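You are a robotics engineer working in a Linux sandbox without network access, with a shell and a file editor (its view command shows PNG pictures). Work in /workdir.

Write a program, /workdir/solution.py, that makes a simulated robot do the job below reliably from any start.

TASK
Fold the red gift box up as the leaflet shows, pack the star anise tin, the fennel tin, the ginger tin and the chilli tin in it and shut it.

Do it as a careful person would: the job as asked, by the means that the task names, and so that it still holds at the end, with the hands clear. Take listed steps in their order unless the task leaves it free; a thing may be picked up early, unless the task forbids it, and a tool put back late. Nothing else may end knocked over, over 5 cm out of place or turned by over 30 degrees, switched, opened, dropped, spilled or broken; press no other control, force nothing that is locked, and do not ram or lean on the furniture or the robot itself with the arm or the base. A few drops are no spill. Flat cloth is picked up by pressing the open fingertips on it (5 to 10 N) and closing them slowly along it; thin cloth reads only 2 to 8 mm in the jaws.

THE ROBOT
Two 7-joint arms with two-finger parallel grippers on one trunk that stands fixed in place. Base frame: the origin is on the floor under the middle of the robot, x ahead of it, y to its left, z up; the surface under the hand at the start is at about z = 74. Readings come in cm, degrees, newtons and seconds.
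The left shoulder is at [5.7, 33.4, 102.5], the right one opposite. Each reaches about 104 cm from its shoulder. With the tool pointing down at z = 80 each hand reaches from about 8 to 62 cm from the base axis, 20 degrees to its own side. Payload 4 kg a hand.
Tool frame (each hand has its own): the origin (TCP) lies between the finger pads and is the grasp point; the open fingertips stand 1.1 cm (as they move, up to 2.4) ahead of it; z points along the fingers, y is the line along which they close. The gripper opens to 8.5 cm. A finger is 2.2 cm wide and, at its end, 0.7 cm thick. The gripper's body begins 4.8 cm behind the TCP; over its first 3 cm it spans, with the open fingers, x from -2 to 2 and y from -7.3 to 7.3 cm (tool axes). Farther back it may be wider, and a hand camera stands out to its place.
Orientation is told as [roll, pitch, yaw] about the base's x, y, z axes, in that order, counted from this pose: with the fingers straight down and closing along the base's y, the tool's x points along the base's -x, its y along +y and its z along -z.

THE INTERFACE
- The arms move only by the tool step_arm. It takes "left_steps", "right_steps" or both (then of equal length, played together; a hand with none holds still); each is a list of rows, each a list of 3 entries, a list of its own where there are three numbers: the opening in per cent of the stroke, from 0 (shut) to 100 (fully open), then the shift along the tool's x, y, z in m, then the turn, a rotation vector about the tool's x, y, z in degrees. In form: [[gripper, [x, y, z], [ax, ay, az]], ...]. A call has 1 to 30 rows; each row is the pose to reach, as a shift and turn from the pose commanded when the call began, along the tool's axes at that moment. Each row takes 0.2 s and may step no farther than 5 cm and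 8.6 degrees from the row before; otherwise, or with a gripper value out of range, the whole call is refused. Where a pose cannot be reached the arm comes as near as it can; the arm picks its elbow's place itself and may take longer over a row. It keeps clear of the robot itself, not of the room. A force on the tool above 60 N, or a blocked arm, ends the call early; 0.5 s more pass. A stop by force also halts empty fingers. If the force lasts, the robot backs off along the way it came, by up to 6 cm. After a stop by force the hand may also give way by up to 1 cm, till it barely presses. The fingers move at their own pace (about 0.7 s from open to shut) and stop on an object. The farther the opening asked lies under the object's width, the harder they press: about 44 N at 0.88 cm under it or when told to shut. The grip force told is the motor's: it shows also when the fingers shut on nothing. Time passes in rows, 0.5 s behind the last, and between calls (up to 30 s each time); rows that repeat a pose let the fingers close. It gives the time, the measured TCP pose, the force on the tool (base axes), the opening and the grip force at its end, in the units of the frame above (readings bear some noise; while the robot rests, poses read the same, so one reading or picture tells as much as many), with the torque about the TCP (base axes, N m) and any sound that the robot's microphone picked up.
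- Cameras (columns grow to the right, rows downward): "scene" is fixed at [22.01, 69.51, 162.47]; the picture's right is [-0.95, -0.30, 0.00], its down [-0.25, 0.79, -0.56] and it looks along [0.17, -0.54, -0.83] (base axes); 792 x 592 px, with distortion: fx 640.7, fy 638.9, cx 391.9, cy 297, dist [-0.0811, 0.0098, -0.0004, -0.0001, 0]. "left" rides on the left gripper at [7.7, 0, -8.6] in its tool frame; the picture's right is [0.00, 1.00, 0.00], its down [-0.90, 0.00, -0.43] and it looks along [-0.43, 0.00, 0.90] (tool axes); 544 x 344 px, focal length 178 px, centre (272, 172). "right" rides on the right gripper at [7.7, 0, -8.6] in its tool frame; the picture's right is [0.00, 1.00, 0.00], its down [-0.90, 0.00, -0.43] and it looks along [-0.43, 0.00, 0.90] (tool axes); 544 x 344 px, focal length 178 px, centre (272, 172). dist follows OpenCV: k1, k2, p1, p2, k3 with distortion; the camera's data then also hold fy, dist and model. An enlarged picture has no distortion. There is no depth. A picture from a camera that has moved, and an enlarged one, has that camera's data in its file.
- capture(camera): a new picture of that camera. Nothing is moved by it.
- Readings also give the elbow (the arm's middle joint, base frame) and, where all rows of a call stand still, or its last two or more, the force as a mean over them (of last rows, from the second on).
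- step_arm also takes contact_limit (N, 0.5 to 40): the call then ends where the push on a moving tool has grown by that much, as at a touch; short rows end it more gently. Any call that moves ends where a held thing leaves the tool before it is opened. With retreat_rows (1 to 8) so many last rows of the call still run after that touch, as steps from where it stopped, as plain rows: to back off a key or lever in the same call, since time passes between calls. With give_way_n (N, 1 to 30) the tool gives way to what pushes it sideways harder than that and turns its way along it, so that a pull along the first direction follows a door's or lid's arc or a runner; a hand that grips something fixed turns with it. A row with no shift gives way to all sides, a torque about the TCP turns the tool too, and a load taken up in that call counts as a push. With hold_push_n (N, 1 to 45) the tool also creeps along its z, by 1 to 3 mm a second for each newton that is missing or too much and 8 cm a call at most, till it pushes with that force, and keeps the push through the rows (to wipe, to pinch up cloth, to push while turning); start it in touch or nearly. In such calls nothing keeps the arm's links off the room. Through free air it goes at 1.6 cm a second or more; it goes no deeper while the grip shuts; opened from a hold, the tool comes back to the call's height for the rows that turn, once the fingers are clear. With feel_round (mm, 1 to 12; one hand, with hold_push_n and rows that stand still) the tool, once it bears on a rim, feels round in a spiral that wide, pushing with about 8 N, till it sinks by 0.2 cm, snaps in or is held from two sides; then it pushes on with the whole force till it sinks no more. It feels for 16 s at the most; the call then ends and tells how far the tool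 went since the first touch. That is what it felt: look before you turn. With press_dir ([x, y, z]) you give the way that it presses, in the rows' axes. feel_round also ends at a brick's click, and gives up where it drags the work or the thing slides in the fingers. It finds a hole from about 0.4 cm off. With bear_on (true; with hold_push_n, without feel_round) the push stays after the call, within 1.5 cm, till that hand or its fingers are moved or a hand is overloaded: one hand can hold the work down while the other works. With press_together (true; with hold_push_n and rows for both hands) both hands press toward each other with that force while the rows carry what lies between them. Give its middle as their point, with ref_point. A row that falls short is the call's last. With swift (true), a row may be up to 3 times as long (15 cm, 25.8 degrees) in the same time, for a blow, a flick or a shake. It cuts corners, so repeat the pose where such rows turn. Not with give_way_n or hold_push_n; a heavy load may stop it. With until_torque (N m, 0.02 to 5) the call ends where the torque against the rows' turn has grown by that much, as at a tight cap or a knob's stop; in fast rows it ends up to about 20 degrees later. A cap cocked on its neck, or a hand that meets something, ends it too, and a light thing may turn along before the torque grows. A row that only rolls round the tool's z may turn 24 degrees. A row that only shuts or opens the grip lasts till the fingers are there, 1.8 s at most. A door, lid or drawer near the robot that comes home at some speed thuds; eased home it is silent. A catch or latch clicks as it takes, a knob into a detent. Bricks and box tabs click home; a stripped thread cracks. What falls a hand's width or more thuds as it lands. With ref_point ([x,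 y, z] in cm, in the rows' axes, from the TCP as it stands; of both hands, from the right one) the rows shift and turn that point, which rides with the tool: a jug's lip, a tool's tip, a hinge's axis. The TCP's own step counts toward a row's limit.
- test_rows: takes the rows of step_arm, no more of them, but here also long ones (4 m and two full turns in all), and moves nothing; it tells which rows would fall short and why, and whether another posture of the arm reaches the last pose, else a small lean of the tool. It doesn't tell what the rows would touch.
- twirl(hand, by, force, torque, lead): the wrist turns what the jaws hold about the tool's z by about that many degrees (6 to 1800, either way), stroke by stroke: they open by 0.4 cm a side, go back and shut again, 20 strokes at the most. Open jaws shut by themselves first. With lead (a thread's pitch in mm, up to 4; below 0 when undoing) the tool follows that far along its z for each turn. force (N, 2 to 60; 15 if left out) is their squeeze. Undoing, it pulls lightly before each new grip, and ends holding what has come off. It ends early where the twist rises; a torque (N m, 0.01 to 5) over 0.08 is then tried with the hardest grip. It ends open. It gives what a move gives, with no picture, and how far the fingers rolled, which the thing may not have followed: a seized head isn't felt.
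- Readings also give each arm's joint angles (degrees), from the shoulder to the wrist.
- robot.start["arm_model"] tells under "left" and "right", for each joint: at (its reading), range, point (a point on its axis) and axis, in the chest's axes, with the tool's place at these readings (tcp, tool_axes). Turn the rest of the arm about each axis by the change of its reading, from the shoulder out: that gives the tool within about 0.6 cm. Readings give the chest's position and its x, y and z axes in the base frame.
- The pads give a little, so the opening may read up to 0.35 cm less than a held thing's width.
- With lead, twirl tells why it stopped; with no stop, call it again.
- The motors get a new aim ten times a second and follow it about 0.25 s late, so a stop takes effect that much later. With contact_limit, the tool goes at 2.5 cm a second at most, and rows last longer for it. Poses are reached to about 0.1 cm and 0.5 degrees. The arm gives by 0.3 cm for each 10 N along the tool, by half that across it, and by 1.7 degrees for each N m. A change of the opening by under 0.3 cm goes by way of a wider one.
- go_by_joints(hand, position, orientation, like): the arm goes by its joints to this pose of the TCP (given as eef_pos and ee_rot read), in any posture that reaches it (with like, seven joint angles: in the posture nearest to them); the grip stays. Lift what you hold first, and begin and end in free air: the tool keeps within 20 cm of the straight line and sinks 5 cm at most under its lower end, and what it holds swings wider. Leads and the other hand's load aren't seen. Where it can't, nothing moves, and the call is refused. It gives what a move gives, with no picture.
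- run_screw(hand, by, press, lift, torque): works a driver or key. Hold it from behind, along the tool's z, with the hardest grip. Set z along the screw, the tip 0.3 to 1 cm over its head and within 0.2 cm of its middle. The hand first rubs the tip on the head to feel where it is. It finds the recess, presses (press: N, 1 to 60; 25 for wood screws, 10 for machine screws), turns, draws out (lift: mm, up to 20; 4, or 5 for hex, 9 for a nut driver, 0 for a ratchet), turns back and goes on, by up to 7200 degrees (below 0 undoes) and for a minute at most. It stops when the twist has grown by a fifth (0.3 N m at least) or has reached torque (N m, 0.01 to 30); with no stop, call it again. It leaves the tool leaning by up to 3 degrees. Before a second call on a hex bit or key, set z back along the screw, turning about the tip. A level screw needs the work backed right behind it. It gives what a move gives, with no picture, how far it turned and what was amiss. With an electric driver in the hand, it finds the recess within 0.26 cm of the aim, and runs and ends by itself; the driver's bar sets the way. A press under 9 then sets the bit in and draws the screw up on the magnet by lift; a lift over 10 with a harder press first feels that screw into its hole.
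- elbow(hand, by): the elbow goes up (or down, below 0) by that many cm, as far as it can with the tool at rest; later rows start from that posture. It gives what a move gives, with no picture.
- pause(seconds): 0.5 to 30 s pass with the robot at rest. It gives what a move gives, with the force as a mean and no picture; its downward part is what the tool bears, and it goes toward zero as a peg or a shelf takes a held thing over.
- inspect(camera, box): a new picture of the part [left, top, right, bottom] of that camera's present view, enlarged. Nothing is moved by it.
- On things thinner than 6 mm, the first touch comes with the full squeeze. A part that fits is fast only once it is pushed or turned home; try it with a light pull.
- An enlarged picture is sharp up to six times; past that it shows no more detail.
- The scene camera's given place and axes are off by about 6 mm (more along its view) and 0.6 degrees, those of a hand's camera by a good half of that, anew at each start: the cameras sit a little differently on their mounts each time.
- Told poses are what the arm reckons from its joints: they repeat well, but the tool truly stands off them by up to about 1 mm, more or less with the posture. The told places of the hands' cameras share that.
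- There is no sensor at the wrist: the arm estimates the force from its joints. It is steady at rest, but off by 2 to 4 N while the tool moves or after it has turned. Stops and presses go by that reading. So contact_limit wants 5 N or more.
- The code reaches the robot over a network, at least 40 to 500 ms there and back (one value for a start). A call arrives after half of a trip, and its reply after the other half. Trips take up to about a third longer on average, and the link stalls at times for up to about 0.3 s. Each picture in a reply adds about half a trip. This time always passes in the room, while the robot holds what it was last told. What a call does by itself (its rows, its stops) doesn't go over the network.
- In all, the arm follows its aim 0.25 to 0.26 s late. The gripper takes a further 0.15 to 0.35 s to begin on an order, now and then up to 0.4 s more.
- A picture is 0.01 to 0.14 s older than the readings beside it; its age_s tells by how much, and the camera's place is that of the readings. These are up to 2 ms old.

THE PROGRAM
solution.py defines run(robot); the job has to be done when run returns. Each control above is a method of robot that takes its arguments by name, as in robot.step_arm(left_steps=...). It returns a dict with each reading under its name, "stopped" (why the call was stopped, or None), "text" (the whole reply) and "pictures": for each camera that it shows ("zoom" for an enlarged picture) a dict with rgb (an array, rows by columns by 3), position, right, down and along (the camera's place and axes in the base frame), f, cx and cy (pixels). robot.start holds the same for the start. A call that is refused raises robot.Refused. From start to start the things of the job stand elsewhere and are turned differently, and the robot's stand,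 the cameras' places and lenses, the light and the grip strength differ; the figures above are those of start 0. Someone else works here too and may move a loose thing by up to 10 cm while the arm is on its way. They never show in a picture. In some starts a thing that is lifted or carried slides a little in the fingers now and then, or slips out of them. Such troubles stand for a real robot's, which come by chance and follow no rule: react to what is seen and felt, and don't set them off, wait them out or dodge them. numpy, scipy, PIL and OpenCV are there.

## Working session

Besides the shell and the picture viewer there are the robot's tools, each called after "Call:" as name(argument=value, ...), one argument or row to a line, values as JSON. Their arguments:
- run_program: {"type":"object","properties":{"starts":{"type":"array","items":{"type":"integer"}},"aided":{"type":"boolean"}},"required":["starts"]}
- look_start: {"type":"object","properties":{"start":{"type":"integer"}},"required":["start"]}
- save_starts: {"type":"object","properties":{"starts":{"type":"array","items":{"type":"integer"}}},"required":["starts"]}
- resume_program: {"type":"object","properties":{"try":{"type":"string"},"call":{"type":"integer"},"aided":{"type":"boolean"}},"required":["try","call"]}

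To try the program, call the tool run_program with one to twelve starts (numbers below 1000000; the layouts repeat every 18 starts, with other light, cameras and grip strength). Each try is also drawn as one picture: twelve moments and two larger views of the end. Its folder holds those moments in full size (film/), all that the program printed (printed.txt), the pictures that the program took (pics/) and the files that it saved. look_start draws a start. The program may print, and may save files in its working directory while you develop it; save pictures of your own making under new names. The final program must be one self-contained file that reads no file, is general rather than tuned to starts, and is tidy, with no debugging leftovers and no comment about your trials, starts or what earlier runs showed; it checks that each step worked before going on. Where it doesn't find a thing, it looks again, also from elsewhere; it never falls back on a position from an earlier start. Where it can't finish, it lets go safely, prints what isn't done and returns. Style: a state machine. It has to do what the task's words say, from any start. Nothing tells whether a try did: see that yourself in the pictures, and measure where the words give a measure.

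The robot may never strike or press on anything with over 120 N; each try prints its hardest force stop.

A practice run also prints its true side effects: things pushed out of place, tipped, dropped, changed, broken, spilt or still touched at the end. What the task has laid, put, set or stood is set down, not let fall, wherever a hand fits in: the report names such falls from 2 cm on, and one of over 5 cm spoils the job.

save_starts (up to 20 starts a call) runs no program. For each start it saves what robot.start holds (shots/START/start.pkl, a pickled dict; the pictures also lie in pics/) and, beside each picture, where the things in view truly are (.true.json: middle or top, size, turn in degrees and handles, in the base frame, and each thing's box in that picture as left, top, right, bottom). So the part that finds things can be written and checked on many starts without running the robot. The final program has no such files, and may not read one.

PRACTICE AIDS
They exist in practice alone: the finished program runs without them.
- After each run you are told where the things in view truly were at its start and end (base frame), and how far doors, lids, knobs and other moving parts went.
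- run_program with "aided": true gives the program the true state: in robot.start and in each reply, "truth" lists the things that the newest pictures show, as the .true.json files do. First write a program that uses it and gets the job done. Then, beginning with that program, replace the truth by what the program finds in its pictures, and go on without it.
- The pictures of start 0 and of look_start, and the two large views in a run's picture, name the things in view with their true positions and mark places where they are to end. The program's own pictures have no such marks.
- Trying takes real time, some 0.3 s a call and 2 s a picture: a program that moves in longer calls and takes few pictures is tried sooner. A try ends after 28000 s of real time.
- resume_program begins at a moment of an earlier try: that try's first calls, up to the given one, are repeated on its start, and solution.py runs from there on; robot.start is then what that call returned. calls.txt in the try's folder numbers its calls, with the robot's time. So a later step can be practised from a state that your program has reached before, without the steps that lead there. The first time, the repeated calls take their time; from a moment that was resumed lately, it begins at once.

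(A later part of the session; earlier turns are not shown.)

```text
truly, at the end (base frame, cm): red gift box right wall top middle [43.9, 6.1, 80.3], turned to 89.5 degrees (shut 90.0, open 0.0); red gift box left wall top middle [44.2, 26.1, 80.2], turned to 91.6 degrees (shut 90.0, open 0.0); red gift box right front ear middle [40.3, 6.1, 77.3], turned to 89.5 degrees (shut 90.0, open 0.0); red gift box left front ear middle [40.6, 26.1, 77.3], turned to 89.5 degrees (shut 90.0, open 0.0); red gift box right lid wing middle [43.9, 7.0, 77.8], turned to 92.0 degrees (shut 90.0, open 0.0); red gift box right outer wall middle [43.9, 5.7, 77.2], turned to 89.5 degrees (shut 90.0, open 0.0); red gift box left lid wing middle [44.2, 25.3, 77.8], turned to 90.6 degrees (shut 90.0, open 0.0); red gift box left outer wall middle [44.2, 26.4, 77.2], turned to 89.6 degrees (shut 90.0, open 0.0); red gift box right inner wall middle [43.9, 6.4, 77.3], turned to 89.8 degrees (shut 90.0, open 0.0); red gift box left inner wall middle [44.2, 25.7, 77.2], turned to 87.7 degrees (shut 90.0, open 0.0); red gift box lid middle [44.1, 16.1, 80.0], turned to 90.8 degrees (shut 90.0, open 0.0); red gift box tuck flap middle [38.1, 16.2, 77.1], turned to 88.7 degrees (shut 90.0, open 0.0); red gift box front wall middle [37.7, 16.2, 77.2], turned to 86.0 degrees (shut 90.0, open 0.0); red gift box back wall middle [50.1, 16.0, 77.2], turned to 91.2 degrees (shut 90.0, open 0.0); spice tray middle [38.4, -25.8, 74.6], turned -87.0 degrees; red t-shirt middle [63.8, -28.2, 78.8], its own corners (two of the hem, then the upper outer ends) [[73.2, -27.4, 74.7], [62.8, -30.1, 74.6], [71.9, -15.3, 75.6], [70.7, -34.2, 74.5]], the middle of its top edge [52.8, -25.0, 74.9], 12% lying open
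truly, parts that move: red gift box front wall turns from 90 (shut) to 0 (open) degrees: 0 at the start, 0 to 161.2 on the way, 86 at the end; red gift box left front ear turns from 90 (shut) to 0 (open) degrees: -0 at the start, -74.3 to 156.6 on the way, 89.5 at the end; red gift box left outer wall turns from 90 (shut) to 0 (open) degrees: 0 at the start, -0.1 to 90.4 on the way, 89.6 at the end; red gift box right front ear turns from 90 (shut) to 0 (open) degrees: -0 at the start, -74.3 to 151.1 on the way, 89.5 at the end; red gift box back wall turns from 90 (shut) to 0 (open) degrees: -0 at the start, -0.1 to 91.2 on the way, 91.2 at the end; red gift box right outer wall turns from 90 (shut) to 0 (open) degrees: 0 at the start, -1.4 to 91.2 on the way, 89.5 at the end; red gift box left wall top turns from 90 (shut) to 0 (open) degrees: 0 at the start, -0.7 to 99 on the way, 91.6 at the end; red gift box left back ear turns from 90 (shut) to 0 (open) degrees: 0 at the start, -24.7 to 156.1 on the way, 89.5 at the end
The box is folded, packed and shut.

start 22: the program ran to its end; ended at 1338 s after 439 calls; force stops 0; side effects: none; picture: runs/062_start22/film.png
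truly, at the start (base frame, cm): red gift box middle [43.6, 14.6, 74.1], turned -124.0 degrees; star anise tin middle [42.5, -41.2, 76.0], turned -163.0 degrees; red gift box inside top [44.0, 14.4, 74.3], turned -124.0 degrees; fennel tin middle [47.8, -35.5, 76.0], turned -138.0 degrees; ginger tin middle [36.8, -35.8, 76.0], turned -113.0 degrees; chilli tin middle [42.2, -30.2, 76.0], turned -88.0 degrees; spice tray middle [42.3, -35.7, 74.6], turned -133.0 degrees; red gift box back wall middle [51.3, 9.5, 74.1], turned to -0.0 degrees (shut 90.0, open 0.0); red gift box right back ear middle [44.1, -1.0, 74.1], turned to 0.0 degrees (shut 90.0, open 0.0); red gift box right outer wall middle [36.2, 3.5, 74.1], turned to 0.0 degrees (shut 90.0, open 0.0); red gift box right wall top middle [34.3, 0.6, 74.1], turned to 0.0 degrees (shut 90.0, open 0.0); red gift box lid middle [58.8, 4.4, 74.1], turned to -0.0 degrees (shut 90.0, open 0.0); red gift box right lid wing middle [52.5, -5.2, 74.1], turned to 0.0 degrees (shut 90.0, open 0.0); red t-shirt middle [73.8, -38.3, 78.8], its own corners (two of the hem, then the upper outer ends) [[83.2, -37.4, 74.7], [72.8, -40.2, 74.6], [81.9, -25.3, 75.6], [80.7, -44.2, 74.5]], the middle of its top edge [62.8, -35.0, 74.9], 12% lying open; red gift box right inner wall middle [32.4, -2.1, 74.1], turned to 0.0 degrees (shut 90.0, open 0.0); red gift box front wall middle [36.0, 19.7, 74.1], turned to 0.0 degrees (shut 90.0, open 0.0)
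truly, at the end (base frame, cm): red gift box middle [44.3, 16.1, 74.1], turned -91.0 degrees; red gift box right wall top middle [44.2, 6.1, 80.3], turned to 90.4 degrees (shut 90.0, open 0.0); red gift box left wall top middle [44.4, 26.1, 80.2], turned to 91.8 degrees (shut 90.0, open 0.0); red gift box right lid wing middle [44.1, 6.9, 77.8], turned to 89.1 degrees (shut 90.0, open 0.0); red gift box right front ear middle [40.6, 6.1, 77.3], turned to 89.5 degrees (shut 90.0, open 0.0); red gift box right outer wall middle [44.2, 5.7, 77.2], turned to 89.5 degrees (shut 90.0, open 0.0); red gift box left lid wing middle [44.3, 25.3, 77.8], turned to 89.4 degrees (shut 90.0, open 0.0); red gift box left front ear middle [40.7, 26.1, 77.3], turned to 89.5 degrees (shut 90.0, open 0.0); red gift box left outer wall middle [44.4, 26.5, 77.2], turned to 89.6 degrees (shut 90.0, open 0.0); red gift box left inner wall middle [44.4, 25.7, 77.2], turned to 87.5 degrees (shut 90.0, open 0.0); red gift box lid middle [44.3, 16.1, 80.1], turned to 90.3 degrees (shut 90.0, open 0.0); red gift box tuck flap middle [38.4, 16.2, 77.2], turned to 89.2 degrees (shut 90.0, open 0.0); red gift box front wall middle [37.9, 16.2, 77.2], turned to 86.1 degrees (shut 90.0, open 0.0); red gift box back wall middle [50.4, 16.0, 77.2], turned to 91.2 degrees (shut 90.0, open 0.0); spice tray middle [42.3, -35.7, 74.6], turned -133.0 degrees
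truly, parts that move: red gift box back wall turns from 90 (shut) to 0 (open) degrees: -0 at the start, -0.1 to 91.3 on the way, 91.2 at the end; red gift box right back ear turns from 90 (shut) to 0 (open) degrees: 0 at the start, -5.3 to 155 on the way, 89.6 at the end; red gift box right outer wall turns from 90 (shut) to 0 (open) degrees: 0 at the start, -0.2 to 91.3 on the way, 89.5 at the end; red gift box right wall top turns from 90 (shut) to 0 (open) degrees: 0 at the start, -0.7 to 98.7 on the way, 90.4 at the end; red gift box lid turns from 90 (shut) to 0 (open) degrees: -0 at the start, -40.2 to 90.3 on the way, 90.3 at the end; red gift box right lid wing turns from 90 (shut) to 0 (open) degrees: 0 at the start, 0 to 162.2 on the way, 89.1 at the end; red gift box right inner wall turns from 90 (shut) to 0 (open) degrees: 0 at the start, 0 to 106.6 on the way, 88.9 at the end; red gift box front wall turns from 90 (shut) to 0 (open) degrees: 0 at the start, 0 to 160.9 on the way, 86.1 at the end
The box is folded, packed and shut.

start 24: the program ran to its end; ended at 339 s after 105 calls; force stops 1, the hardest at 60 N; side effects: none; picture: runs/062_start24/film.png
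truly, at the start (base frame, cm): red gift box middle [31.2, 26.7, 74.1], turned -91.0 degrees; star anise tin middle [42.8, -4.3, 76.0], turned -35.0 degrees; red gift box inside top [31.6, 26.7, 74.3], turned -91.0 degrees; fennel tin middle [35.0, -3.7, 76.0], turned -10.0 degrees; ginger tin middle [42.2, -12.1, 76.0], turned 15.0 degrees; chilli tin middle [34.4, -11.5, 76.0], turned 40.0 degrees; red gift box left lid wing middle [49.6, 37.9, 74.1], turned to 0.0 degrees (shut 90.0, open 0.0); red gift box left back ear middle [40.4, 39.3, 74.1], turned to 0.0 degrees (shut 90.0, open 0.0); red gift box lid middle [49.4, 26.5, 74.1], turned to -0.0 degrees (shut 90.0, open 0.0); spice tray middle [38.6, -7.9, 74.6], turned -5.0 degrees; red gift box back wall middle [40.4, 26.6, 74.1], turned to -0.0 degrees (shut 90.0, open 0.0); red gift box tuck flap middle [58.1, 26.4, 74.1], turned to -0.0 degrees (shut 90.0, open 0.0); red gift box left outer wall middle [31.3, 40.1, 74.1], turned to 0.0 degrees (shut 90.0, open 0.0); red gift box left wall top middle [31.3, 43.4, 74.1], turned to 0.0 degrees (shut 90.0, open 0.0); red gift box right inner wall middle [31.0, 6.5, 74.1], turned to 0.0 degrees (shut 90.0, open 0.0); red gift box left inner wall middle [31.4, 46.8, 74.1], turned to 0.0 degrees (shut 90.0, open 0.0)
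truly, at the end (base frame, cm): red gift box middle [31.3, 30.1, 74.2], turned -91.0 degrees; star anise tin middle [42.8, -4.3, 76.0], turned -35.0 degrees; red gift box inside top [31.7, 30.1, 74.3], turned -91.0 degrees; fennel tin middle [35.0, -3.7, 76.0], turned -10.0 degrees; ginger tin middle [42.2, -12.1, 76.0], turned 15.0 degrees; chilli tin middle [34.4, -11.5, 76.0], turned 40.0 degrees; red gift box right front ear middle [23.4, 18.3, 77.3], turned to -42.4 degrees (shut 90.0, open 0.0); red gift box front wall middle [25.5, 30.2, 77.2], turned to 96.6 degrees (shut 90.0, open 0.0); red gift box right outer wall middle [31.0, 16.7, 74.2], turned to 0.0 degrees (shut 90.0, open 0.0); red gift box right wall top middle [31.0, 13.4, 74.2], turned to -0.0 degrees (shut 90.0, open 0.0); red gift box left front ear middle [23.8, 42.3, 77.3], turned to -42.4 degrees (shut 90.0, open 0.0); red gift box right inner wall middle [30.9, 10.0, 74.2], turned to -0.0 degrees (shut 90.0, open 0.0); red gift box left inner wall middle [31.6, 50.3, 74.2], turned to -0.0 degrees (shut 90.0, open 0.0); red gift box left wall top middle [31.6, 46.9, 74.2], turned to 0.1 degrees (shut 90.0, open 0.0); red gift box left outer wall middle [31.5, 43.5, 74.2], turned to 0.2 degrees (shut 90.0, open 0.0); red gift box left back ear middle [40.6, 42.7, 74.2], turned to 0.9 degrees (shut 90.0, open 0.0)
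truly, parts that move: red gift box left lid wing turns from 90 (shut) to 0 (open) degrees: 0 at the start, 0 to 0.2 on the way, 0.2 at the end; red gift box left back ear turns from 90 (shut) to 0 (open) degrees: 0 at the start, 0 to 0.9 on the way, 0.9 at the end; red gift box lid turns from 90 (shut) to 0 (open) degrees: -0 at the start, -0 to 0.3 on the way, 0.1 at the end; red gift box back wall turns from 90 (shut) to 0 (open) degrees: -0 at the start, -0.1 to 0.3 on the way, -0 at the end; red gift box tuck flap turns from 90 (shut) to 0 (open) degrees: -0 at the start, -0 to -0 on the way, -0 at the end; red gift box left outer wall turns from 90 (shut) to 0 (open) degrees: 0 at the start, 0 to 0.2 on the way, 0.2 at the end; red gift box left wall top turns from 90 (shut) to 0 (open) degrees: 0 at the start, 0 to 0.1 on the way, 0.1 at the end; red gift box right inner wall turns from 90 (shut) to 0 (open) degrees: 0 at the start, 0 to 0 on the way, -0 at the end
Trying to crease the front wall: stopped in row 30 (left hand): the force on the tool passed its limit at 60 N (the readings are from after the stop);
Trying to see how the box stands: it found no way there; nothing moved
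Trying to see how the box stands: it found no way there; nothing moved
Trying to see how the box stands: it found no way there; nothing moved
Trying to see how the box stands: it found no way there; nothing moved

start 26: the program ran to its end; ended at 1264 s after 441 calls; force stops 0; side effects: none; picture: runs/062_start26/film.png
truly, at the start (base frame, cm): red gift box middle [49.9, 16.7, 74.1], turned 27.0 degrees; star anise tin middle [38.6, -21.4, 76.0], turned 22.0 degrees; red gift box inside top [49.7, 17.1, 74.3], turned 27.0 degrees; fennel tin middle [33.8, -27.5, 76.0], turned 47.0 degrees; ginger tin middle [44.8, -26.2, 76.0], turned 72.0 degrees; chilli tin middle [40.0, -32.3, 76.0], turned 97.0 degrees; red gift box front wall middle [54.0, 8.5, 74.1], turned to 0.0 degrees (shut 90.0, open 0.0); spice tray middle [39.3, -26.9, 74.6], turned 52.0 degrees; red gift box back wall middle [45.7, 25.0, 74.1], turned to -0.0 degrees (shut 90.0, open 0.0); red gift box right outer wall middle [61.8, 22.8, 74.1], turned to 0.0 degrees (shut 90.0, open 0.0); red gift box right front ear middle [65.3, 14.4, 74.1], turned to -0.0 degrees (shut 90.0, open 0.0); red gift box left outer wall middle [37.9, 10.7, 74.1], turned to 0.0 degrees (shut 90.0, open 0.0); red gift box left front ear middle [42.6, 2.9, 74.1], turned to -0.0 degrees (shut 90.0, open 0.0); red gift box right wall top middle [64.9, 24.3, 74.1], turned to 0.0 degrees (shut 90.0, open 0.0); red gift box right back ear middle [57.2, 30.6, 74.1], turned to 0.0 degrees (shut 90.0, open 0.0); red gift box left wall top middle [34.9, 9.2, 74.1], turned to 0.0 degrees (shut 90.0, open 0.0)
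truly, at the end (base frame, cm): red gift box middle [44.0, 16.3, 74.1], turned -91.0 degrees; red gift box right wall top middle [43.9, 6.2, 80.3], turned to 88.4 degrees (shut 90.0, open 0.0); red gift box left wall top middle [44.2, 26.3, 80.2], turned to 92.3 degrees (shut 90.0, open 0.0); red gift box right lid wing middle [43.9, 7.0, 77.8], turned to 89.6 degrees (shut 90.0, open 0.0); red gift box right outer wall middle [43.9, 5.9, 77.2], turned to 89.5 degrees (shut 90.0, open 0.0); red gift box right front ear middle [40.4, 6.3, 77.2], turned to 89.5 degrees (shut 90.0, open 0.0); red gift box left front ear middle [40.6, 26.3, 77.2], turned to 89.5 degrees (shut 90.0, open 0.0); red gift box left lid wing middle [44.1, 25.4, 77.8], turned to 91.3 degrees (shut 90.0, open 0.0); red gift box left outer wall middle [44.2, 26.6, 77.2], turned to 89.6 degrees (shut 90.0, open 0.0); red gift box left inner wall middle [44.1, 25.9, 77.2], turned to 87.0 degrees (shut 90.0, open 0.0); red gift box lid middle [44.1, 16.3, 80.0], turned to 90.7 degrees (shut 90.0, open 0.0); red gift box tuck flap middle [38.2, 16.3, 77.1], turned to 88.8 degrees (shut 90.0, open 0.0); red gift box front wall middle [37.8, 16.3, 77.2], turned to 87.6 degrees (shut 90.0, open 0.0); red gift box back wall middle [50.1, 16.2, 77.2], turned to 91.2 degrees (shut 90.0, open 0.0); spice tray middle [39.3, -26.9, 74.6], turned 52.0 degrees
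truly, parts that move: red gift box front wall turns from 90 (shut) to 0 (open) degrees: 0 at the start, 0 to 161.1 on the way, 87.6 at the end; red gift box back wall turns from 90 (shut) to 0 (open) degrees: -0 at the start, -0.1 to 91.3 on the way, 91.2 at the end; red gift box right outer wall turns from 90 (shut) to 0 (open) degrees: 0 at the start, 0 to 90.5 on the way, 89.5 at the end; red gift box right front ear turns from 90 (shut) to 0 (open) degrees: -0 at the start, -74.1 to 153.7 on the way, 89.5 at the end; red gift box left outer wall turns from 90 (shut) to 0 (open) degrees: 0 at the start, 0 to 90.5 on the way, 89.6 at the end; red gift box left front ear turns from 90 (shut) to 0 (open) degrees: -0 at the start, -74.1 to 157.4 on the way, 89.5 at the end; red gift box right wall top turns from 90 (shut) to 0 (open) degrees: 0 at the start, -0.7 to 98.4 on the way, 88.4 at the end; red gift box right back ear turns from 90 (shut) to 0 (open) degrees: 0 at the start, -5.6 to 155.6 on the way, 89.6 at the end
The box is folded, packed and shut.

start 29: the program ran to its end; ended at 1165 s after 436 calls; force stops 0; side effects: none; picture: runs/062_start29/film.png
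truly, at the start (base frame, cm): red gift box middle [41.9, 4.0, 74.1], turned -45.0 degrees; star anise tin middle [33.6, -34.6, 76.0], turned -145.0 degrees; red gift box inside top [42.2, 4.3, 74.3], turned -45.0 degrees; fennel tin middle [36.9, -27.6, 76.0], turned -120.0 degrees; ginger tin middle [26.5, -31.4, 76.0], turned -95.0 degrees; chilli tin middle [29.8, -24.3, 76.0], turned -70.0 degrees; red gift box front wall middle [35.5, -2.5, 74.1], turned to 0.0 degrees (shut 90.0, open 0.0); red gift box left outer wall middle [32.4, 13.4, 74.1], turned to 0.0 degrees (shut 90.0, open 0.0); red gift box left front ear middle [26.5, 6.5, 74.1], turned to -0.0 degrees (shut 90.0, open 0.0); red gift box back wall middle [48.4, 10.6, 74.1], turned to -0.0 degrees (shut 90.0, open 0.0); red gift box left wall top middle [30.0, 15.8, 74.1], turned to 0.0 degrees (shut 90.0, open 0.0); red t-shirt middle [63.8, -38.3, 78.8], its own corners (two of the hem, then the upper outer ends) [[73.2, -37.4, 74.7], [62.8, -40.2, 74.6], [71.9, -25.3, 75.6], [70.7, -44.2, 74.5]], the middle of its top edge [52.8, -35.0, 74.9], 12% lying open; red gift box right front ear middle [44.6, -11.4, 74.1], turned to -0.0 degrees (shut 90.0, open 0.0); red gift box left back ear middle [39.2, 19.4, 74.1], turned to 0.0 degrees (shut 90.0, open 0.0); red gift box right outer wall middle [51.5, -5.4, 74.1], turned to 0.0 degrees (shut 90.0, open 0.0); red gift box left inner wall middle [27.6, 18.2, 74.1], turned to 0.0 degrees (shut 90.0, open 0.0)
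truly, at the end (base frame, cm): red gift box middle [44.0, 16.2, 74.1], turned -90.0 degrees; red gift box right wall top middle [44.0, 6.2, 80.3], turned to 86.1 degrees (shut 90.0, open 0.0); red gift box left wall top middle [44.1, 26.2, 80.2], turned to 92.0 degrees (shut 90.0, open 0.0); red gift box right lid wing middle [43.9, 7.0, 77.8], turned to 89.0 degrees (shut 90.0, open 0.0); red gift box right front ear middle [40.4, 6.2, 77.2], turned to 89.5 degrees (shut 90.0, open 0.0); red gift box right outer wall middle [44.0, 5.9, 77.2], turned to 89.6 degrees (shut 90.0, open 0.0); red gift box right inner wall middle [44.0, 6.6, 77.3], turned to 93.2 degrees (shut 90.0, open 0.0); red gift box left lid wing middle [44.1, 25.4, 77.8], turned to 90.6 degrees (shut 90.0, open 0.0); red gift box left front ear middle [40.5, 26.2, 77.2], turned to 89.5 degrees (shut 90.0, open 0.0); red gift box left outer wall middle [44.1, 26.6, 77.2], turned to 89.6 degrees (shut 90.0, open 0.0); red gift box left inner wall middle [44.1, 25.9, 77.2], turned to 87.3 degrees (shut 90.0, open 0.0); red gift box lid middle [44.1, 16.2, 80.1], turned to 90.2 degrees (shut 90.0, open 0.0); red gift box tuck flap middle [38.1, 16.3, 77.2], turned to 89.3 degrees (shut 90.0, open 0.0); red gift box front wall middle [37.7, 16.3, 77.2], turned to 86.1 degrees (shut 90.0, open 0.0); red gift box back wall middle [50.1, 16.2, 77.2], turned to 91.3 degrees (shut 90.0, open 0.0); spice tray middle [31.7, -29.5, 74.6], turned -115.0 degrees
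truly, parts that move: red gift box front wall turns from 90 (shut) to 0 (open) degrees: 0 at the start, 0 to 161.7 on the way, 86.1 at the end; red gift box left outer wall turns from 90 (shut) to 0 (open) degrees: 0 at the start, -0.1 to 90.5 on the way, 89.6 at the end; red gift box left front ear turns from 90 (shut) to 0 (open) degrees: -0 at the start, -75.7 to 159.5 on the way, 89.5 at the end; red gift box back wall turns from 90 (shut) to 0 (open) degrees: -0 at the start, -0.1 to 91.3 on the way, 91.3 at the end; red gift box left wall top turns from 90 (shut) to 0 (open) degrees: 0 at the start, -0.8 to 98.6 on the way, 92 at the end; red gift box right front ear turns from 90 (shut) to 0 (open) degrees: -0 at the start, -75.7 to 152.6 on the way, 89.5 at the end; red gift box left back ear turns from 90 (shut) to 0 (open) degrees: 0 at the start, -24.8 to 154.8 on the way, 89.5 at the end; red gift box right outer wall turns from 90 (shut) to 0 (open) degrees: 0 at the start, -0.1 to 91 on the way, 89.6 at the end
The box is folded, packed and shut.

start 30: the program ran to its end; ended at 711 s after 278 calls; force stops 0; side effects: none; picture: runs/062_start30/film.png
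truly, at the start (base frame, cm): red gift box middle [50.1, 19.1, 74.1], turned 13.0 degrees; star anise tin middle [41.0, -17.6, 76.0], turned -33.0 degrees; red gift box inside top [50.0, 19.5, 74.3], turned 13.0 degrees; fennel tin middle [33.2, -17.1, 76.0], turned -8.0 degrees; ginger tin middle [40.5, -25.4, 76.0], turned 17.0 degrees; chilli tin middle [32.7, -24.9, 76.0], turned 42.0 degrees; red gift box back wall middle [48.0, 28.1, 74.1], turned to -0.0 degrees (shut 90.0, open 0.0); red gift box front wall middle [52.1, 10.2, 74.1], turned to 0.0 degrees (shut 90.0, open 0.0); red gift box right outer wall middle [63.1, 22.2, 74.1], turned to 0.0 degrees (shut 90.0, open 0.0); red gift box left outer wall middle [37.0, 16.1, 74.1], turned to 0.0 degrees (shut 90.0, open 0.0); red gift box right back ear middle [60.4, 30.9, 74.1], turned to 0.0 degrees (shut 90.0, open 0.0); red gift box right front ear middle [64.5, 13.2, 74.1], turned to -0.0 degrees (shut 90.0, open 0.0); red gift box right wall top middle [66.4, 22.9, 74.1], turned to 0.0 degrees (shut 90.0, open 0.0); red gift box left back ear middle [35.6, 25.1, 74.1], turned to 0.0 degrees (shut 90.0, open 0.0); red gift box left front ear middle [39.7, 7.4, 74.1], turned to -0.0 degrees (shut 90.0, open 0.0); red gift box left wall top middle [33.7, 15.3, 74.1], turned to 0.0 degrees (shut 90.0, open 0.0)
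truly, at the end (base frame, cm): red gift box middle [43.3, 28.3, 74.1], turned -91.0 degrees; star anise tin middle [41.0, -17.6, 76.0], turned -33.0 degrees; red gift box inside top [43.7, 28.3, 74.3], turned -91.0 degrees; fennel tin middle [33.2, -17.1, 76.0], turned -8.0 degrees; ginger tin middle [40.5, -25.4, 76.0], turned 17.0 degrees; chilli tin middle [32.7, -24.9, 76.0], turned 42.0 degrees; red gift box right wall top middle [43.1, 18.3, 80.2], turned to 91.1 degrees (shut 90.0, open 0.0); red gift box right inner wall middle [43.1, 18.7, 77.2], turned to 88.2 degrees (shut 90.0, open 0.0); red gift box right outer wall middle [43.0, 17.9, 77.2], turned to 89.5 degrees (shut 90.0, open 0.0); red gift box right front ear middle [39.5, 18.4, 77.2], turned to 89.5 degrees (shut 90.0, open 0.0); red gift box left inner wall middle [43.8, 48.4, 74.2], turned to 0.6 degrees (shut 90.0, open 0.0); red gift box right lid wing middle [49.1, 16.7, 86.4], turned to 0.4 degrees (shut 90.0, open 0.0); red gift box front wall middle [37.0, 28.4, 77.2], turned to 86.9 degrees (shut 90.0, open 0.0); red gift box left wall top middle [43.7, 45.1, 74.2], turned to -0.7 degrees (shut 90.0, open 0.0); red gift box back wall middle [49.4, 28.1, 77.2], turned to 90.3 degrees (shut 90.0, open 0.0); red gift box lid middle [49.4, 28.1, 86.2], turned to -0.0 degrees (shut 90.0, open 0.0)
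truly, parts that move: red gift box back wall turns from 90 (shut) to 0 (open) degrees: -0 at the start, -0.1 to 90.3 on the way, 90.3 at the end; red gift box front wall turns from 90 (shut) to 0 (open) degrees: 0 at the start, 0 to 160.8 on the way, 86.9 at the end; red gift box right outer wall turns from 90 (shut) to 0 (open) degrees: 0 at the start, -0.1 to 90.5 on the way, 89.5 at the end; red gift box left outer wall turns from 90 (shut) to 0 (open) degrees: 0 at the start, 0 to 0.3 on the way, 0.3 at the end; red gift box right back ear turns from 90 (shut) to 0 (open) degrees: 0 at the start, -4.1 to 156.2 on the way, 89.5 at the end; red gift box right front ear turns from 90 (shut) to 0 (open) degrees: -0 at the start, -72.9 to 153.3 on the way, 89.5 at the end; red gift box right wall top turns from 90 (shut) to 0 (open) degrees: 0 at the start, -0.6 to 98 on the way, 91.1 at the end; red gift box left back ear turns from 90 (shut) to 0 (open) degrees: 0 at the start, -25.6 to 154 on the way, 80.5 at the end
Trying to fold and lock the left side wall: the box is no longer where it was
Trying to fold and lock the left side wall: the box is no longer where it was
Trying to fold and lock the left side wall: the box is no longer where it was
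Trying to fold and lock the left side wall: the box is no longer where it was
Trying to fold and lock the left side wall: the box is no longer where it was

start 31: the program ran to its end; ended at 1422 s after 459 calls; force stops 0; side effects: none; picture: runs/062_start31/film.png
truly, at the start (base frame, cm): red gift box middle [39.1, 8.7, 74.1], turned -106.0 degrees; star anise tin middle [43.8, -35.4, 76.0], turned -126.0 degrees; red gift box inside top [39.5, 8.6, 74.3], turned -106.0 degrees; fennel tin middle [44.6, -27.6, 76.0], turned -101.0 degrees; ginger tin middle [36.0, -34.6, 76.0], turned -76.0 degrees; chilli tin middle [36.8, -26.8, 76.0], turned -51.0 degrees; red gift box back wall middle [48.0, 6.2, 74.1], turned to -0.0 degrees (shut 90.0, open 0.0); red gift box lid middle [56.7, 3.7, 74.1], turned to -0.0 degrees (shut 90.0, open 0.0); red gift box right back ear middle [44.3, -6.0, 74.1], turned to 0.0 degrees (shut 90.0, open 0.0); red gift box right outer wall middle [35.4, -4.2, 74.1], turned to 0.0 degrees (shut 90.0, open 0.0); red gift box left back ear middle [51.3, 18.5, 74.1], turned to 0.0 degrees (shut 90.0, open 0.0); red gift box right lid wing middle [53.6, -7.3, 74.1], turned to 0.0 degrees (shut 90.0, open 0.0); red gift box front wall middle [30.3, 11.2, 74.1], turned to 0.0 degrees (shut 90.0, open 0.0); red t-shirt middle [68.8, -38.3, 78.8], its own corners (two of the hem, then the upper outer ends) [[78.2, -37.4, 74.7], [67.8, -40.2, 74.6], [76.9, -25.3, 75.6], [75.7, -44.2, 74.5]], the middle of its top edge [57.8, -35.0, 74.9], 12% lying open; red gift box left outer wall middle [42.8, 21.6, 74.1], turned to 0.0 degrees (shut 90.0, open 0.0); red gift box right wall top middle [34.5, -7.4, 74.1],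 turned to 0.0 degrees (shut 90.0, open 0.0)
truly, at the end (base frame, cm): red gift box middle [44.0, 16.2, 74.1], turned -90.0 degrees; red gift box right wall top middle [44.0, 6.2, 80.2], turned to 91.0 degrees (shut 90.0, open 0.0); red gift box left wall top middle [44.0, 26.2, 80.2], turned to 91.9 degrees (shut 90.0, open 0.0); red gift box right front ear middle [40.4, 6.2, 77.2], turned to 89.5 degrees (shut 90.0, open 0.0); red gift box right lid wing middle [44.0, 7.0, 77.8], turned to 90.7 degrees (shut 90.0, open 0.0); red gift box right outer wall middle [44.0, 5.8, 77.2], turned to 89.5 degrees (shut 90.0, open 0.0); red gift box right inner wall middle [44.0, 6.6, 77.2], turned to 88.4 degrees (shut 90.0, open 0.0); red gift box left lid wing middle [44.0, 25.4, 77.8], turned to 89.7 degrees (shut 90.0, open 0.0); red gift box left front ear middle [40.4, 26.2, 77.2], turned to 89.5 degrees (shut 90.0, open 0.0); red gift box left outer wall middle [44.0, 26.5, 77.2], turned to 89.6 degrees (shut 90.0, open 0.0); red gift box left inner wall middle [44.0, 25.8, 77.2], turned to 87.4 degrees (shut 90.0, open 0.0); red gift box lid middle [44.0, 16.2, 80.0], turned to 90.7 degrees (shut 90.0, open 0.0); red gift box tuck flap middle [38.1, 16.2, 77.1], turned to 88.8 degrees (shut 90.0, open 0.0); red gift box front wall middle [37.7, 16.2, 77.2], turned to 87.0 degrees (shut 90.0, open 0.0); red gift box back wall middle [50.1, 16.2, 77.2], turned to 91.3 degrees (shut 90.0, open 0.0); spice tray middle [40.3, -31.1, 74.6], turned -96.0 degrees
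truly, parts that move: red gift box back wall turns from 90 (shut) to 0 (open) degrees: -0 at the start, -0.1 to 91.3 on the way, 91.3 at the end; red gift box lid turns from 90 (shut) to 0 (open) degrees: -0 at the start, -39.6 to 90.7 on the way, 90.7 at the end; red gift box right back ear turns from 90 (shut) to 0 (open) degrees: 0 at the start, -4.1 to 155.6 on the way, 89.6 at the end; red gift box right outer wall turns from 90 (shut) to 0 (open) degrees: 0 at the start, -1 to 90.5 on the way, 89.5 at the end; red gift box left back ear turns from 90 (shut) to 0 (open) degrees: 0 at the start, -24.7 to 155 on the way, 89.5 at the end; red gift box right lid wing turns from 90 (shut) to 0 (open) degrees: 0 at the start, 0 to 162.2 on the way, 90.7 at the end; red gift box front wall turns from 90 (shut) to 0 (open) degrees: 0 at the start, 0 to 161.2 on the way, 87 at the end; red gift box left outer wall turns from 90 (shut) to 0 (open) degrees: 0 at the start, -0.1 to 90.4 on the way, 89.6 at the end
Trying to see how the box stands: it found no way there; nothing moved
The box is folded, packed and shut.

start 32: the program ran to its end; ended at 1150 s after 436 calls; force stops 0; side effects: none; picture: runs/062_start32/film.png
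truly, at the start (base frame, cm): red gift box middle [34.9, 22.2, 74.1], turned -102.0 degrees; star anise tin middle [44.7, -19.1, 76.0], turned -94.0 degrees; red gift box inside top [35.3, 22.1, 74.3], turned -102.0 degrees; fennel tin middle [41.3, -12.1, 76.0], turned -69.0 degrees; ginger tin middle [37.7, -22.5, 76.0], turned -44.0 degrees; chilli tin middle [34.3, -15.5, 76.0], turned -19.0 degrees; red gift box lid middle [52.7, 18.5, 74.1], turned to -0.0 degrees (shut 90.0, open 0.0); red gift box right lid wing middle [50.5, 7.2, 74.1], turned to 0.0 degrees (shut 90.0, open 0.0); red gift box back wall middle [43.9, 20.3, 74.1], turned to -0.0 degrees (shut 90.0, open 0.0); red gift box tuck flap middle [61.2, 16.7, 74.1], turned to -0.0 degrees (shut 90.0, open 0.0); spice tray middle [39.5, -17.3, 74.6], turned -64.0 degrees; red gift box right back ear middle [41.1, 7.9, 74.1], turned to 0.0 degrees (shut 90.0, open 0.0); red gift box left lid wing middle [55.2, 29.7, 74.1], turned to 0.0 degrees (shut 90.0, open 0.0); red t-shirt middle [68.8, -33.3, 78.8], its own corners (two of the hem, then the upper outer ends) [[78.2, -32.4, 74.7], [67.8, -35.2, 74.6], [76.9, -20.3, 75.6], [75.7, -39.2, 74.5]], the middle of its top edge [57.8, -30.0, 74.9], 12% lying open; red gift box left back ear middle [46.4, 32.8, 74.1], turned to 0.0 degrees (shut 90.0, open 0.0); leaflet middle [80.8, 15.0, 87.3], turned -95.0 degrees
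truly, at the end (base frame, cm): red gift box middle [44.2, 16.1, 74.1], turned -90.0 degrees; red gift box right wall top middle [44.2, 6.1, 80.2], turned to 90.8 degrees (shut 90.0, open 0.0); red gift box left wall top middle [44.1, 26.1, 80.2], turned to 91.9 degrees (shut 90.0, open 0.0); red gift box right lid wing middle [44.2, 6.9, 77.8], turned to 89.3 degrees (shut 90.0, open 0.0); red gift box right front ear middle [40.6, 6.1, 77.2], turned to 89.5 degrees (shut 90.0, open 0.0); red gift box right outer wall middle [44.2, 5.8, 77.2], turned to 89.5 degrees (shut 90.0, open 0.0); red gift box left lid wing middle [44.1, 25.4, 77.8], turned to 89.0 degrees (shut 90.0, open 0.0); red gift box left front ear middle [40.6, 26.1, 77.2], turned to 89.5 degrees (shut 90.0, open 0.0); red gift box left outer wall middle [44.1, 26.5, 77.2], turned to 89.6 degrees (shut 90.0, open 0.0); red gift box left inner wall middle [44.1, 25.8, 77.2], turned to 87.4 degrees (shut 90.0, open 0.0); red gift box lid middle [44.2, 16.1, 80.1], turned to 90.4 degrees (shut 90.0, open 0.0); spice tray middle [39.5, -17.3, 74.6], turned -64.0 degrees; red gift box tuck flap middle [38.3, 16.1, 77.2], turned to 89.1 degrees (shut 90.0, open 0.0); red gift box front wall middle [37.8, 16.1, 77.2], turned to 86.7 degrees (shut 90.0, open 0.0); red gift box back wall middle [50.3, 16.1, 77.2], turned to 91.3 degrees (shut 90.0, open 0.0)
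truly, parts that move: red gift box lid turns from 90 (shut) to 0 (open) degrees: -0 at the start, -38.9 to 90.4 on the way, 90.4 at the end; red gift box right lid wing turns from 90 (shut) to 0 (open) degrees: 0 at the start, 0 to 166.6 on the way, 89.3 at the end; red gift box back wall turns from 90 (shut) to 0 (open) degrees: -0 at the start, -0.1 to 91.3 on the way, 91.3 at the end; red gift box tuck flap turns from 90 (shut) to 0 (open) degrees: -0 at the start, -0.8 to 108.2 on the way, 89.1 at the end; red gift box right back ear turns from 90 (shut) to 0 (open) degrees: 0 at the start, -5.1 to 155.1 on the way, 89.6 at the end; red gift box left lid wing turns from 90 (shut) to 0 (open) degrees: 0 at the start, 0 to 163.3 on the way, 89 at the end; red gift box left back ear turns from 90 (shut) to 0 (open) degrees: 0 at the start, -25.1 to 154.3 on the way, 89.5 at the end; red gift box left outer wall turns from 90 (shut) to 0 (open) degrees: 0 at the start, 0 to 90.4 on the way, 89.6 at the end
The box is folded, packed and shut.

start 33: the program ran to its end; ended at 1175 s after 439 calls; force stops 0; side effects: none; picture: runs/062_start33/film.png
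truly, at the start (base frame, cm): red gift box middle [44.1, 18.0, 74.1], turned -76.0 degrees; star anise tin middle [44.7, -23.0, 76.0], turned -9.0 degrees; red gift box inside top [44.5, 18.1, 74.3], turned -76.0 degrees; fennel tin middle [37.4, -25.7, 76.0], turned 16.0 degrees; ginger tin middle [47.5, -30.2, 76.0], turned 41.0 degrees; chilli tin middle [40.2, -33.0, 76.0], turned 66.0 degrees; red gift box back wall middle [53.0, 20.3, 74.1], turned to -0.0 degrees (shut 90.0, open 0.0); red gift box right back ear middle [56.0, 8.0, 74.1], turned to 0.0 degrees (shut 90.0, open 0.0); red gift box right outer wall middle [47.4, 5.1, 74.1], turned to 0.0 degrees (shut 90.0, open 0.0); red gift box lid middle [61.8, 22.6, 74.1], turned to 0.0 degrees (shut 90.0, open 0.0); red gift box right lid wing middle [64.7, 11.5, 74.1], turned to 0.0 degrees (shut 90.0, open 0.0); red gift box right wall top middle [48.3, 1.8, 74.1], turned to 0.0 degrees (shut 90.0, open 0.0); red gift box right inner wall middle [49.1, -1.4, 74.1], turned to 0.0 degrees (shut 90.0, open 0.0); red gift box front wall middle [35.2, 15.8, 74.1], turned to 0.0 degrees (shut 90.0, open 0.0); spice tray middle [42.4, -28.0, 74.6], turned 21.0 degrees; red gift box right front ear middle [38.5, 3.5, 74.1], turned to -0.0 degrees (shut 90.0, open 0.0)
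truly, at the end (base frame, cm): red gift box middle [44.0, 16.1, 74.1], turned -91.0 degrees; red gift box right wall top middle [43.9, 6.1, 80.2], turned to 91.4 degrees (shut 90.0, open 0.0); red gift box left wall top middle [44.1, 26.2, 80.2], turned to 91.9 degrees (shut 90.0, open 0.0); red gift box right lid wing middle [43.9, 6.9, 77.9], turned to 89.0 degrees (shut 90.0, open 0.0); red gift box right front ear middle [40.3, 6.2, 77.3], turned to 89.5 degrees (shut 90.0, open 0.0); red gift box right outer wall middle [43.9, 5.8, 77.2], turned to 89.5 degrees (shut 90.0, open 0.0); red gift box right inner wall middle [43.9, 6.5, 77.2], turned to 87.9 degrees (shut 90.0, open 0.0); red gift box left lid wing middle [44.1, 25.3, 77.9], turned to 91.5 degrees (shut 90.0, open 0.0); red gift box left front ear middle [40.5, 26.2, 77.3], turned to 89.5 degrees (shut 90.0, open 0.0); red gift box left outer wall middle [44.2, 26.5, 77.2], turned to 89.6 degrees (shut 90.0, open 0.0); red gift box left inner wall middle [44.1, 25.8, 77.2], turned to 87.4 degrees (shut 90.0, open 0.0); red gift box lid middle [44.1, 16.1, 80.2], turned to 89.4 degrees (shut 90.0, open 0.0); red gift box tuck flap middle [38.1, 16.2, 77.4], turned to 89.9 degrees (shut 90.0, open 0.0); red gift box front wall middle [37.7, 16.2, 77.2], turned to 86.0 degrees (shut 90.0, open 0.0); red gift box back wall middle [50.1, 16.1, 77.2], turned to 91.3 degrees (shut 90.0, open 0.0); spice tray middle [42.4, -28.0, 74.6], turned 21.0 degrees
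truly, parts that move: red gift box back wall turns from 90 (shut) to 0 (open) degrees: -0 at the start, -0.1 to 91.3 on the way, 91.3 at the end; red gift box right back ear turns from 90 (shut) to 0 (open) degrees: 0 at the start, -5.4 to 156.4 on the way, 89.6 at the end; red gift box right outer wall turns from 90 (shut) to 0 (open) degrees: 0 at the start, -0.6 to 91.2 on the way, 89.5 at the end; red gift box lid turns from 90 (shut) to 0 (open) degrees: 0 at the start, -39.3 to 89.5 on the way, 89.4 at the end; red gift box right lid wing turns from 90 (shut) to 0 (open) degrees: 0 at the start, 0 to 163.6 on the way, 89 at the end; red gift box right wall top turns from 90 (shut) to 0 (open) degrees: 0 at the start, -0.7 to 98 on the way, 91.4 at the end; red gift box right inner wall turns from 90 (shut) to 0 (open) degrees: 0 at the start, 0 to 111.6 on the way, 87.9 at the end; red gift box front wall turns from 90 (shut) to 0 (open) degrees: 0 at the start, 0 to 161.1 on the way, 86 at the end
Trying to see how the box stands: it found no way there; nothing moved
The box is folded, packed and shut.

start 34: the program ran to its end; ended at 1359 s after 478 calls; force stops 2, the hardest at 60 N; side effects: none; picture: runs/062_start34/film.png
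truly, at the start (base frame, cm): red gift box middle [36.0, 17.2, 74.1], turned -112.0 degrees; star anise tin middle [36.9, -26.8, 76.0], turned -125.0 degrees; red gift box inside top [36.3, 17.0, 74.3], turned -112.0 degrees; fennel tin middle [37.6, -19.1, 76.0], turned -100.0 degrees; ginger tin middle [29.2, -26.2, 76.0], turned -75.0 degrees; chilli tin middle [29.8, -18.4, 76.0], turned -50.0 degrees; red t-shirt middle [63.8, -33.2, 78.8], its own corners (two of the hem, then the upper outer ends) [[73.2, -32.4, 74.7], [62.8, -35.1, 74.6], [71.9, -20.3, 75.6], [70.7, -39.2, 74.5]], the middle of its top edge [52.8, -30.0, 74.9], 12% lying open; red gift box back wall middle [44.5, 13.7, 74.1], turned to -0.0 degrees (shut 90.0, open 0.0); spice tray middle [33.4, -22.6, 74.6], turned -95.0 degrees; red gift box lid middle [52.9, 10.3, 74.1], turned to 0.0 degrees (shut 90.0, open 0.0); red gift box left back ear middle [49.2, 25.6, 74.1], turned to 0.0 degrees (shut 90.0, open 0.0); red gift box right back ear middle [39.6, 2.0, 74.1], turned to 0.0 degrees (shut 90.0, open 0.0); red gift box left outer wall middle [41.0, 29.6, 74.1], turned to 0.0 degrees (shut 90.0, open 0.0); red gift box left lid wing middle [57.3, 20.9, 74.1], turned to 0.0 degrees (shut 90.0, open 0.0); red gift box right lid wing middle [48.7, -0.3, 74.1], turned to 0.0 degrees (shut 90.0, open 0.0); red gift box right outer wall middle [30.9, 4.8, 74.1], turned to 0.0 degrees (shut 90.0, open 0.0)
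truly, at the end (base frame, cm): red gift box middle [44.0, 16.2, 74.1], turned -90.0 degrees; red gift box right wall top middle [44.0, 6.2, 80.3], turned to 88.8 degrees (shut 90.0, open 0.0); red gift box left wall top middle [44.1, 26.3, 80.2], turned to 91.9 degrees (shut 90.0, open 0.0); red gift box right lid wing middle [43.9, 7.0, 77.9], turned to 89.3 degrees (shut 90.0, open 0.0); red gift box right front ear middle [40.4, 6.2, 77.2], turned to 89.5 degrees (shut 90.0, open 0.0); red gift box right outer wall middle [44.0, 5.9, 77.2], turned to 89.5 degrees (shut 90.0, open 0.0); red gift box left lid wing middle [44.0, 25.4, 77.9], turned to 90.8 degrees (shut 90.0, open 0.0); red gift box left front ear middle [40.5, 26.3, 77.2], turned to 89.5 degrees (shut 90.0, open 0.0); red gift box left outer wall middle [44.1, 26.6, 77.2], turned to 89.6 degrees (shut 90.0, open 0.0); red gift box left inner wall middle [44.1, 25.9, 77.2], turned to 87.4 degrees (shut 90.0, open 0.0); red gift box lid middle [44.1, 16.2, 80.1], turned to 89.9 degrees (shut 90.0, open 0.0); red gift box tuck flap middle [38.1, 16.3, 77.3], turned to 89.5 degrees (shut 90.0, open 0.0); red gift box front wall middle [37.7, 16.3, 77.2], turned to 86.3 degrees (shut 90.0, open 0.0); red gift box back wall middle [50.1, 16.2, 77.2], turned to 91.2 degrees (shut 90.0, open 0.0); spice tray middle [33.4, -22.6, 74.6], turned -95.0 degrees; red t-shirt middle [63.8, -33.2, 78.8], its own corners (two of the hem, then the upper outer ends) [[73.2, -32.4, 74.7], [62.8, -35.1, 74.6], [71.9, -20.3, 75.6], [70.7, -39.2, 74.5]], the middle of its top edge [52.8, -30.0, 74.9], 12% lying open
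truly, parts that move: red gift box back wall turns from 90 (shut) to 0 (open) degrees: -0 at the start, -0.1 to 91.3 on the way, 91.2 at the end; red gift box lid turns from 90 (shut) to 0 (open) degrees: 0 at the start, -41.3 to 89.9 on the way, 89.9 at the end; red gift box left back ear turns from 90 (shut) to 0 (open) degrees: 0 at the start, -25.1 to 156.9 on the way, 89.5 at the end; red gift box right back ear turns from 90 (shut) to 0 (open) degrees: 0 at the start, -4.9 to 154.8 on the way, 89.6 at the end; red gift box left outer wall turns from 90 (shut) to 0 (open) degrees: 0 at the start, -0.1 to 90.5 on the way, 89.6 at the end; red gift box left lid wing turns from 90 (shut) to 0 (open) degrees: 0 at the start, 0 to 164.5 on the way, 90.8 at the end; red gift box right lid wing turns from 90 (shut) to 0 (open) degrees: 0 at the start, 0 to 163.3 on the way, 89.3 at the end; red gift box right outer wall turns from 90 (shut) to 0 (open) degrees: 0 at the start, -0.5 to 90.9 on the way, 89.5 at the end
Trying to lift the front wall: stopped in row 3 (left hand): the force on the tool passed its limit at 60 N (the readings are from after the stop); th
Trying to lift the front wall: stopped in row 3 (left hand): the force on the tool passed its limit at 60 N (the readings are from after the stop); th
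The box is folded, packed and shut.
```

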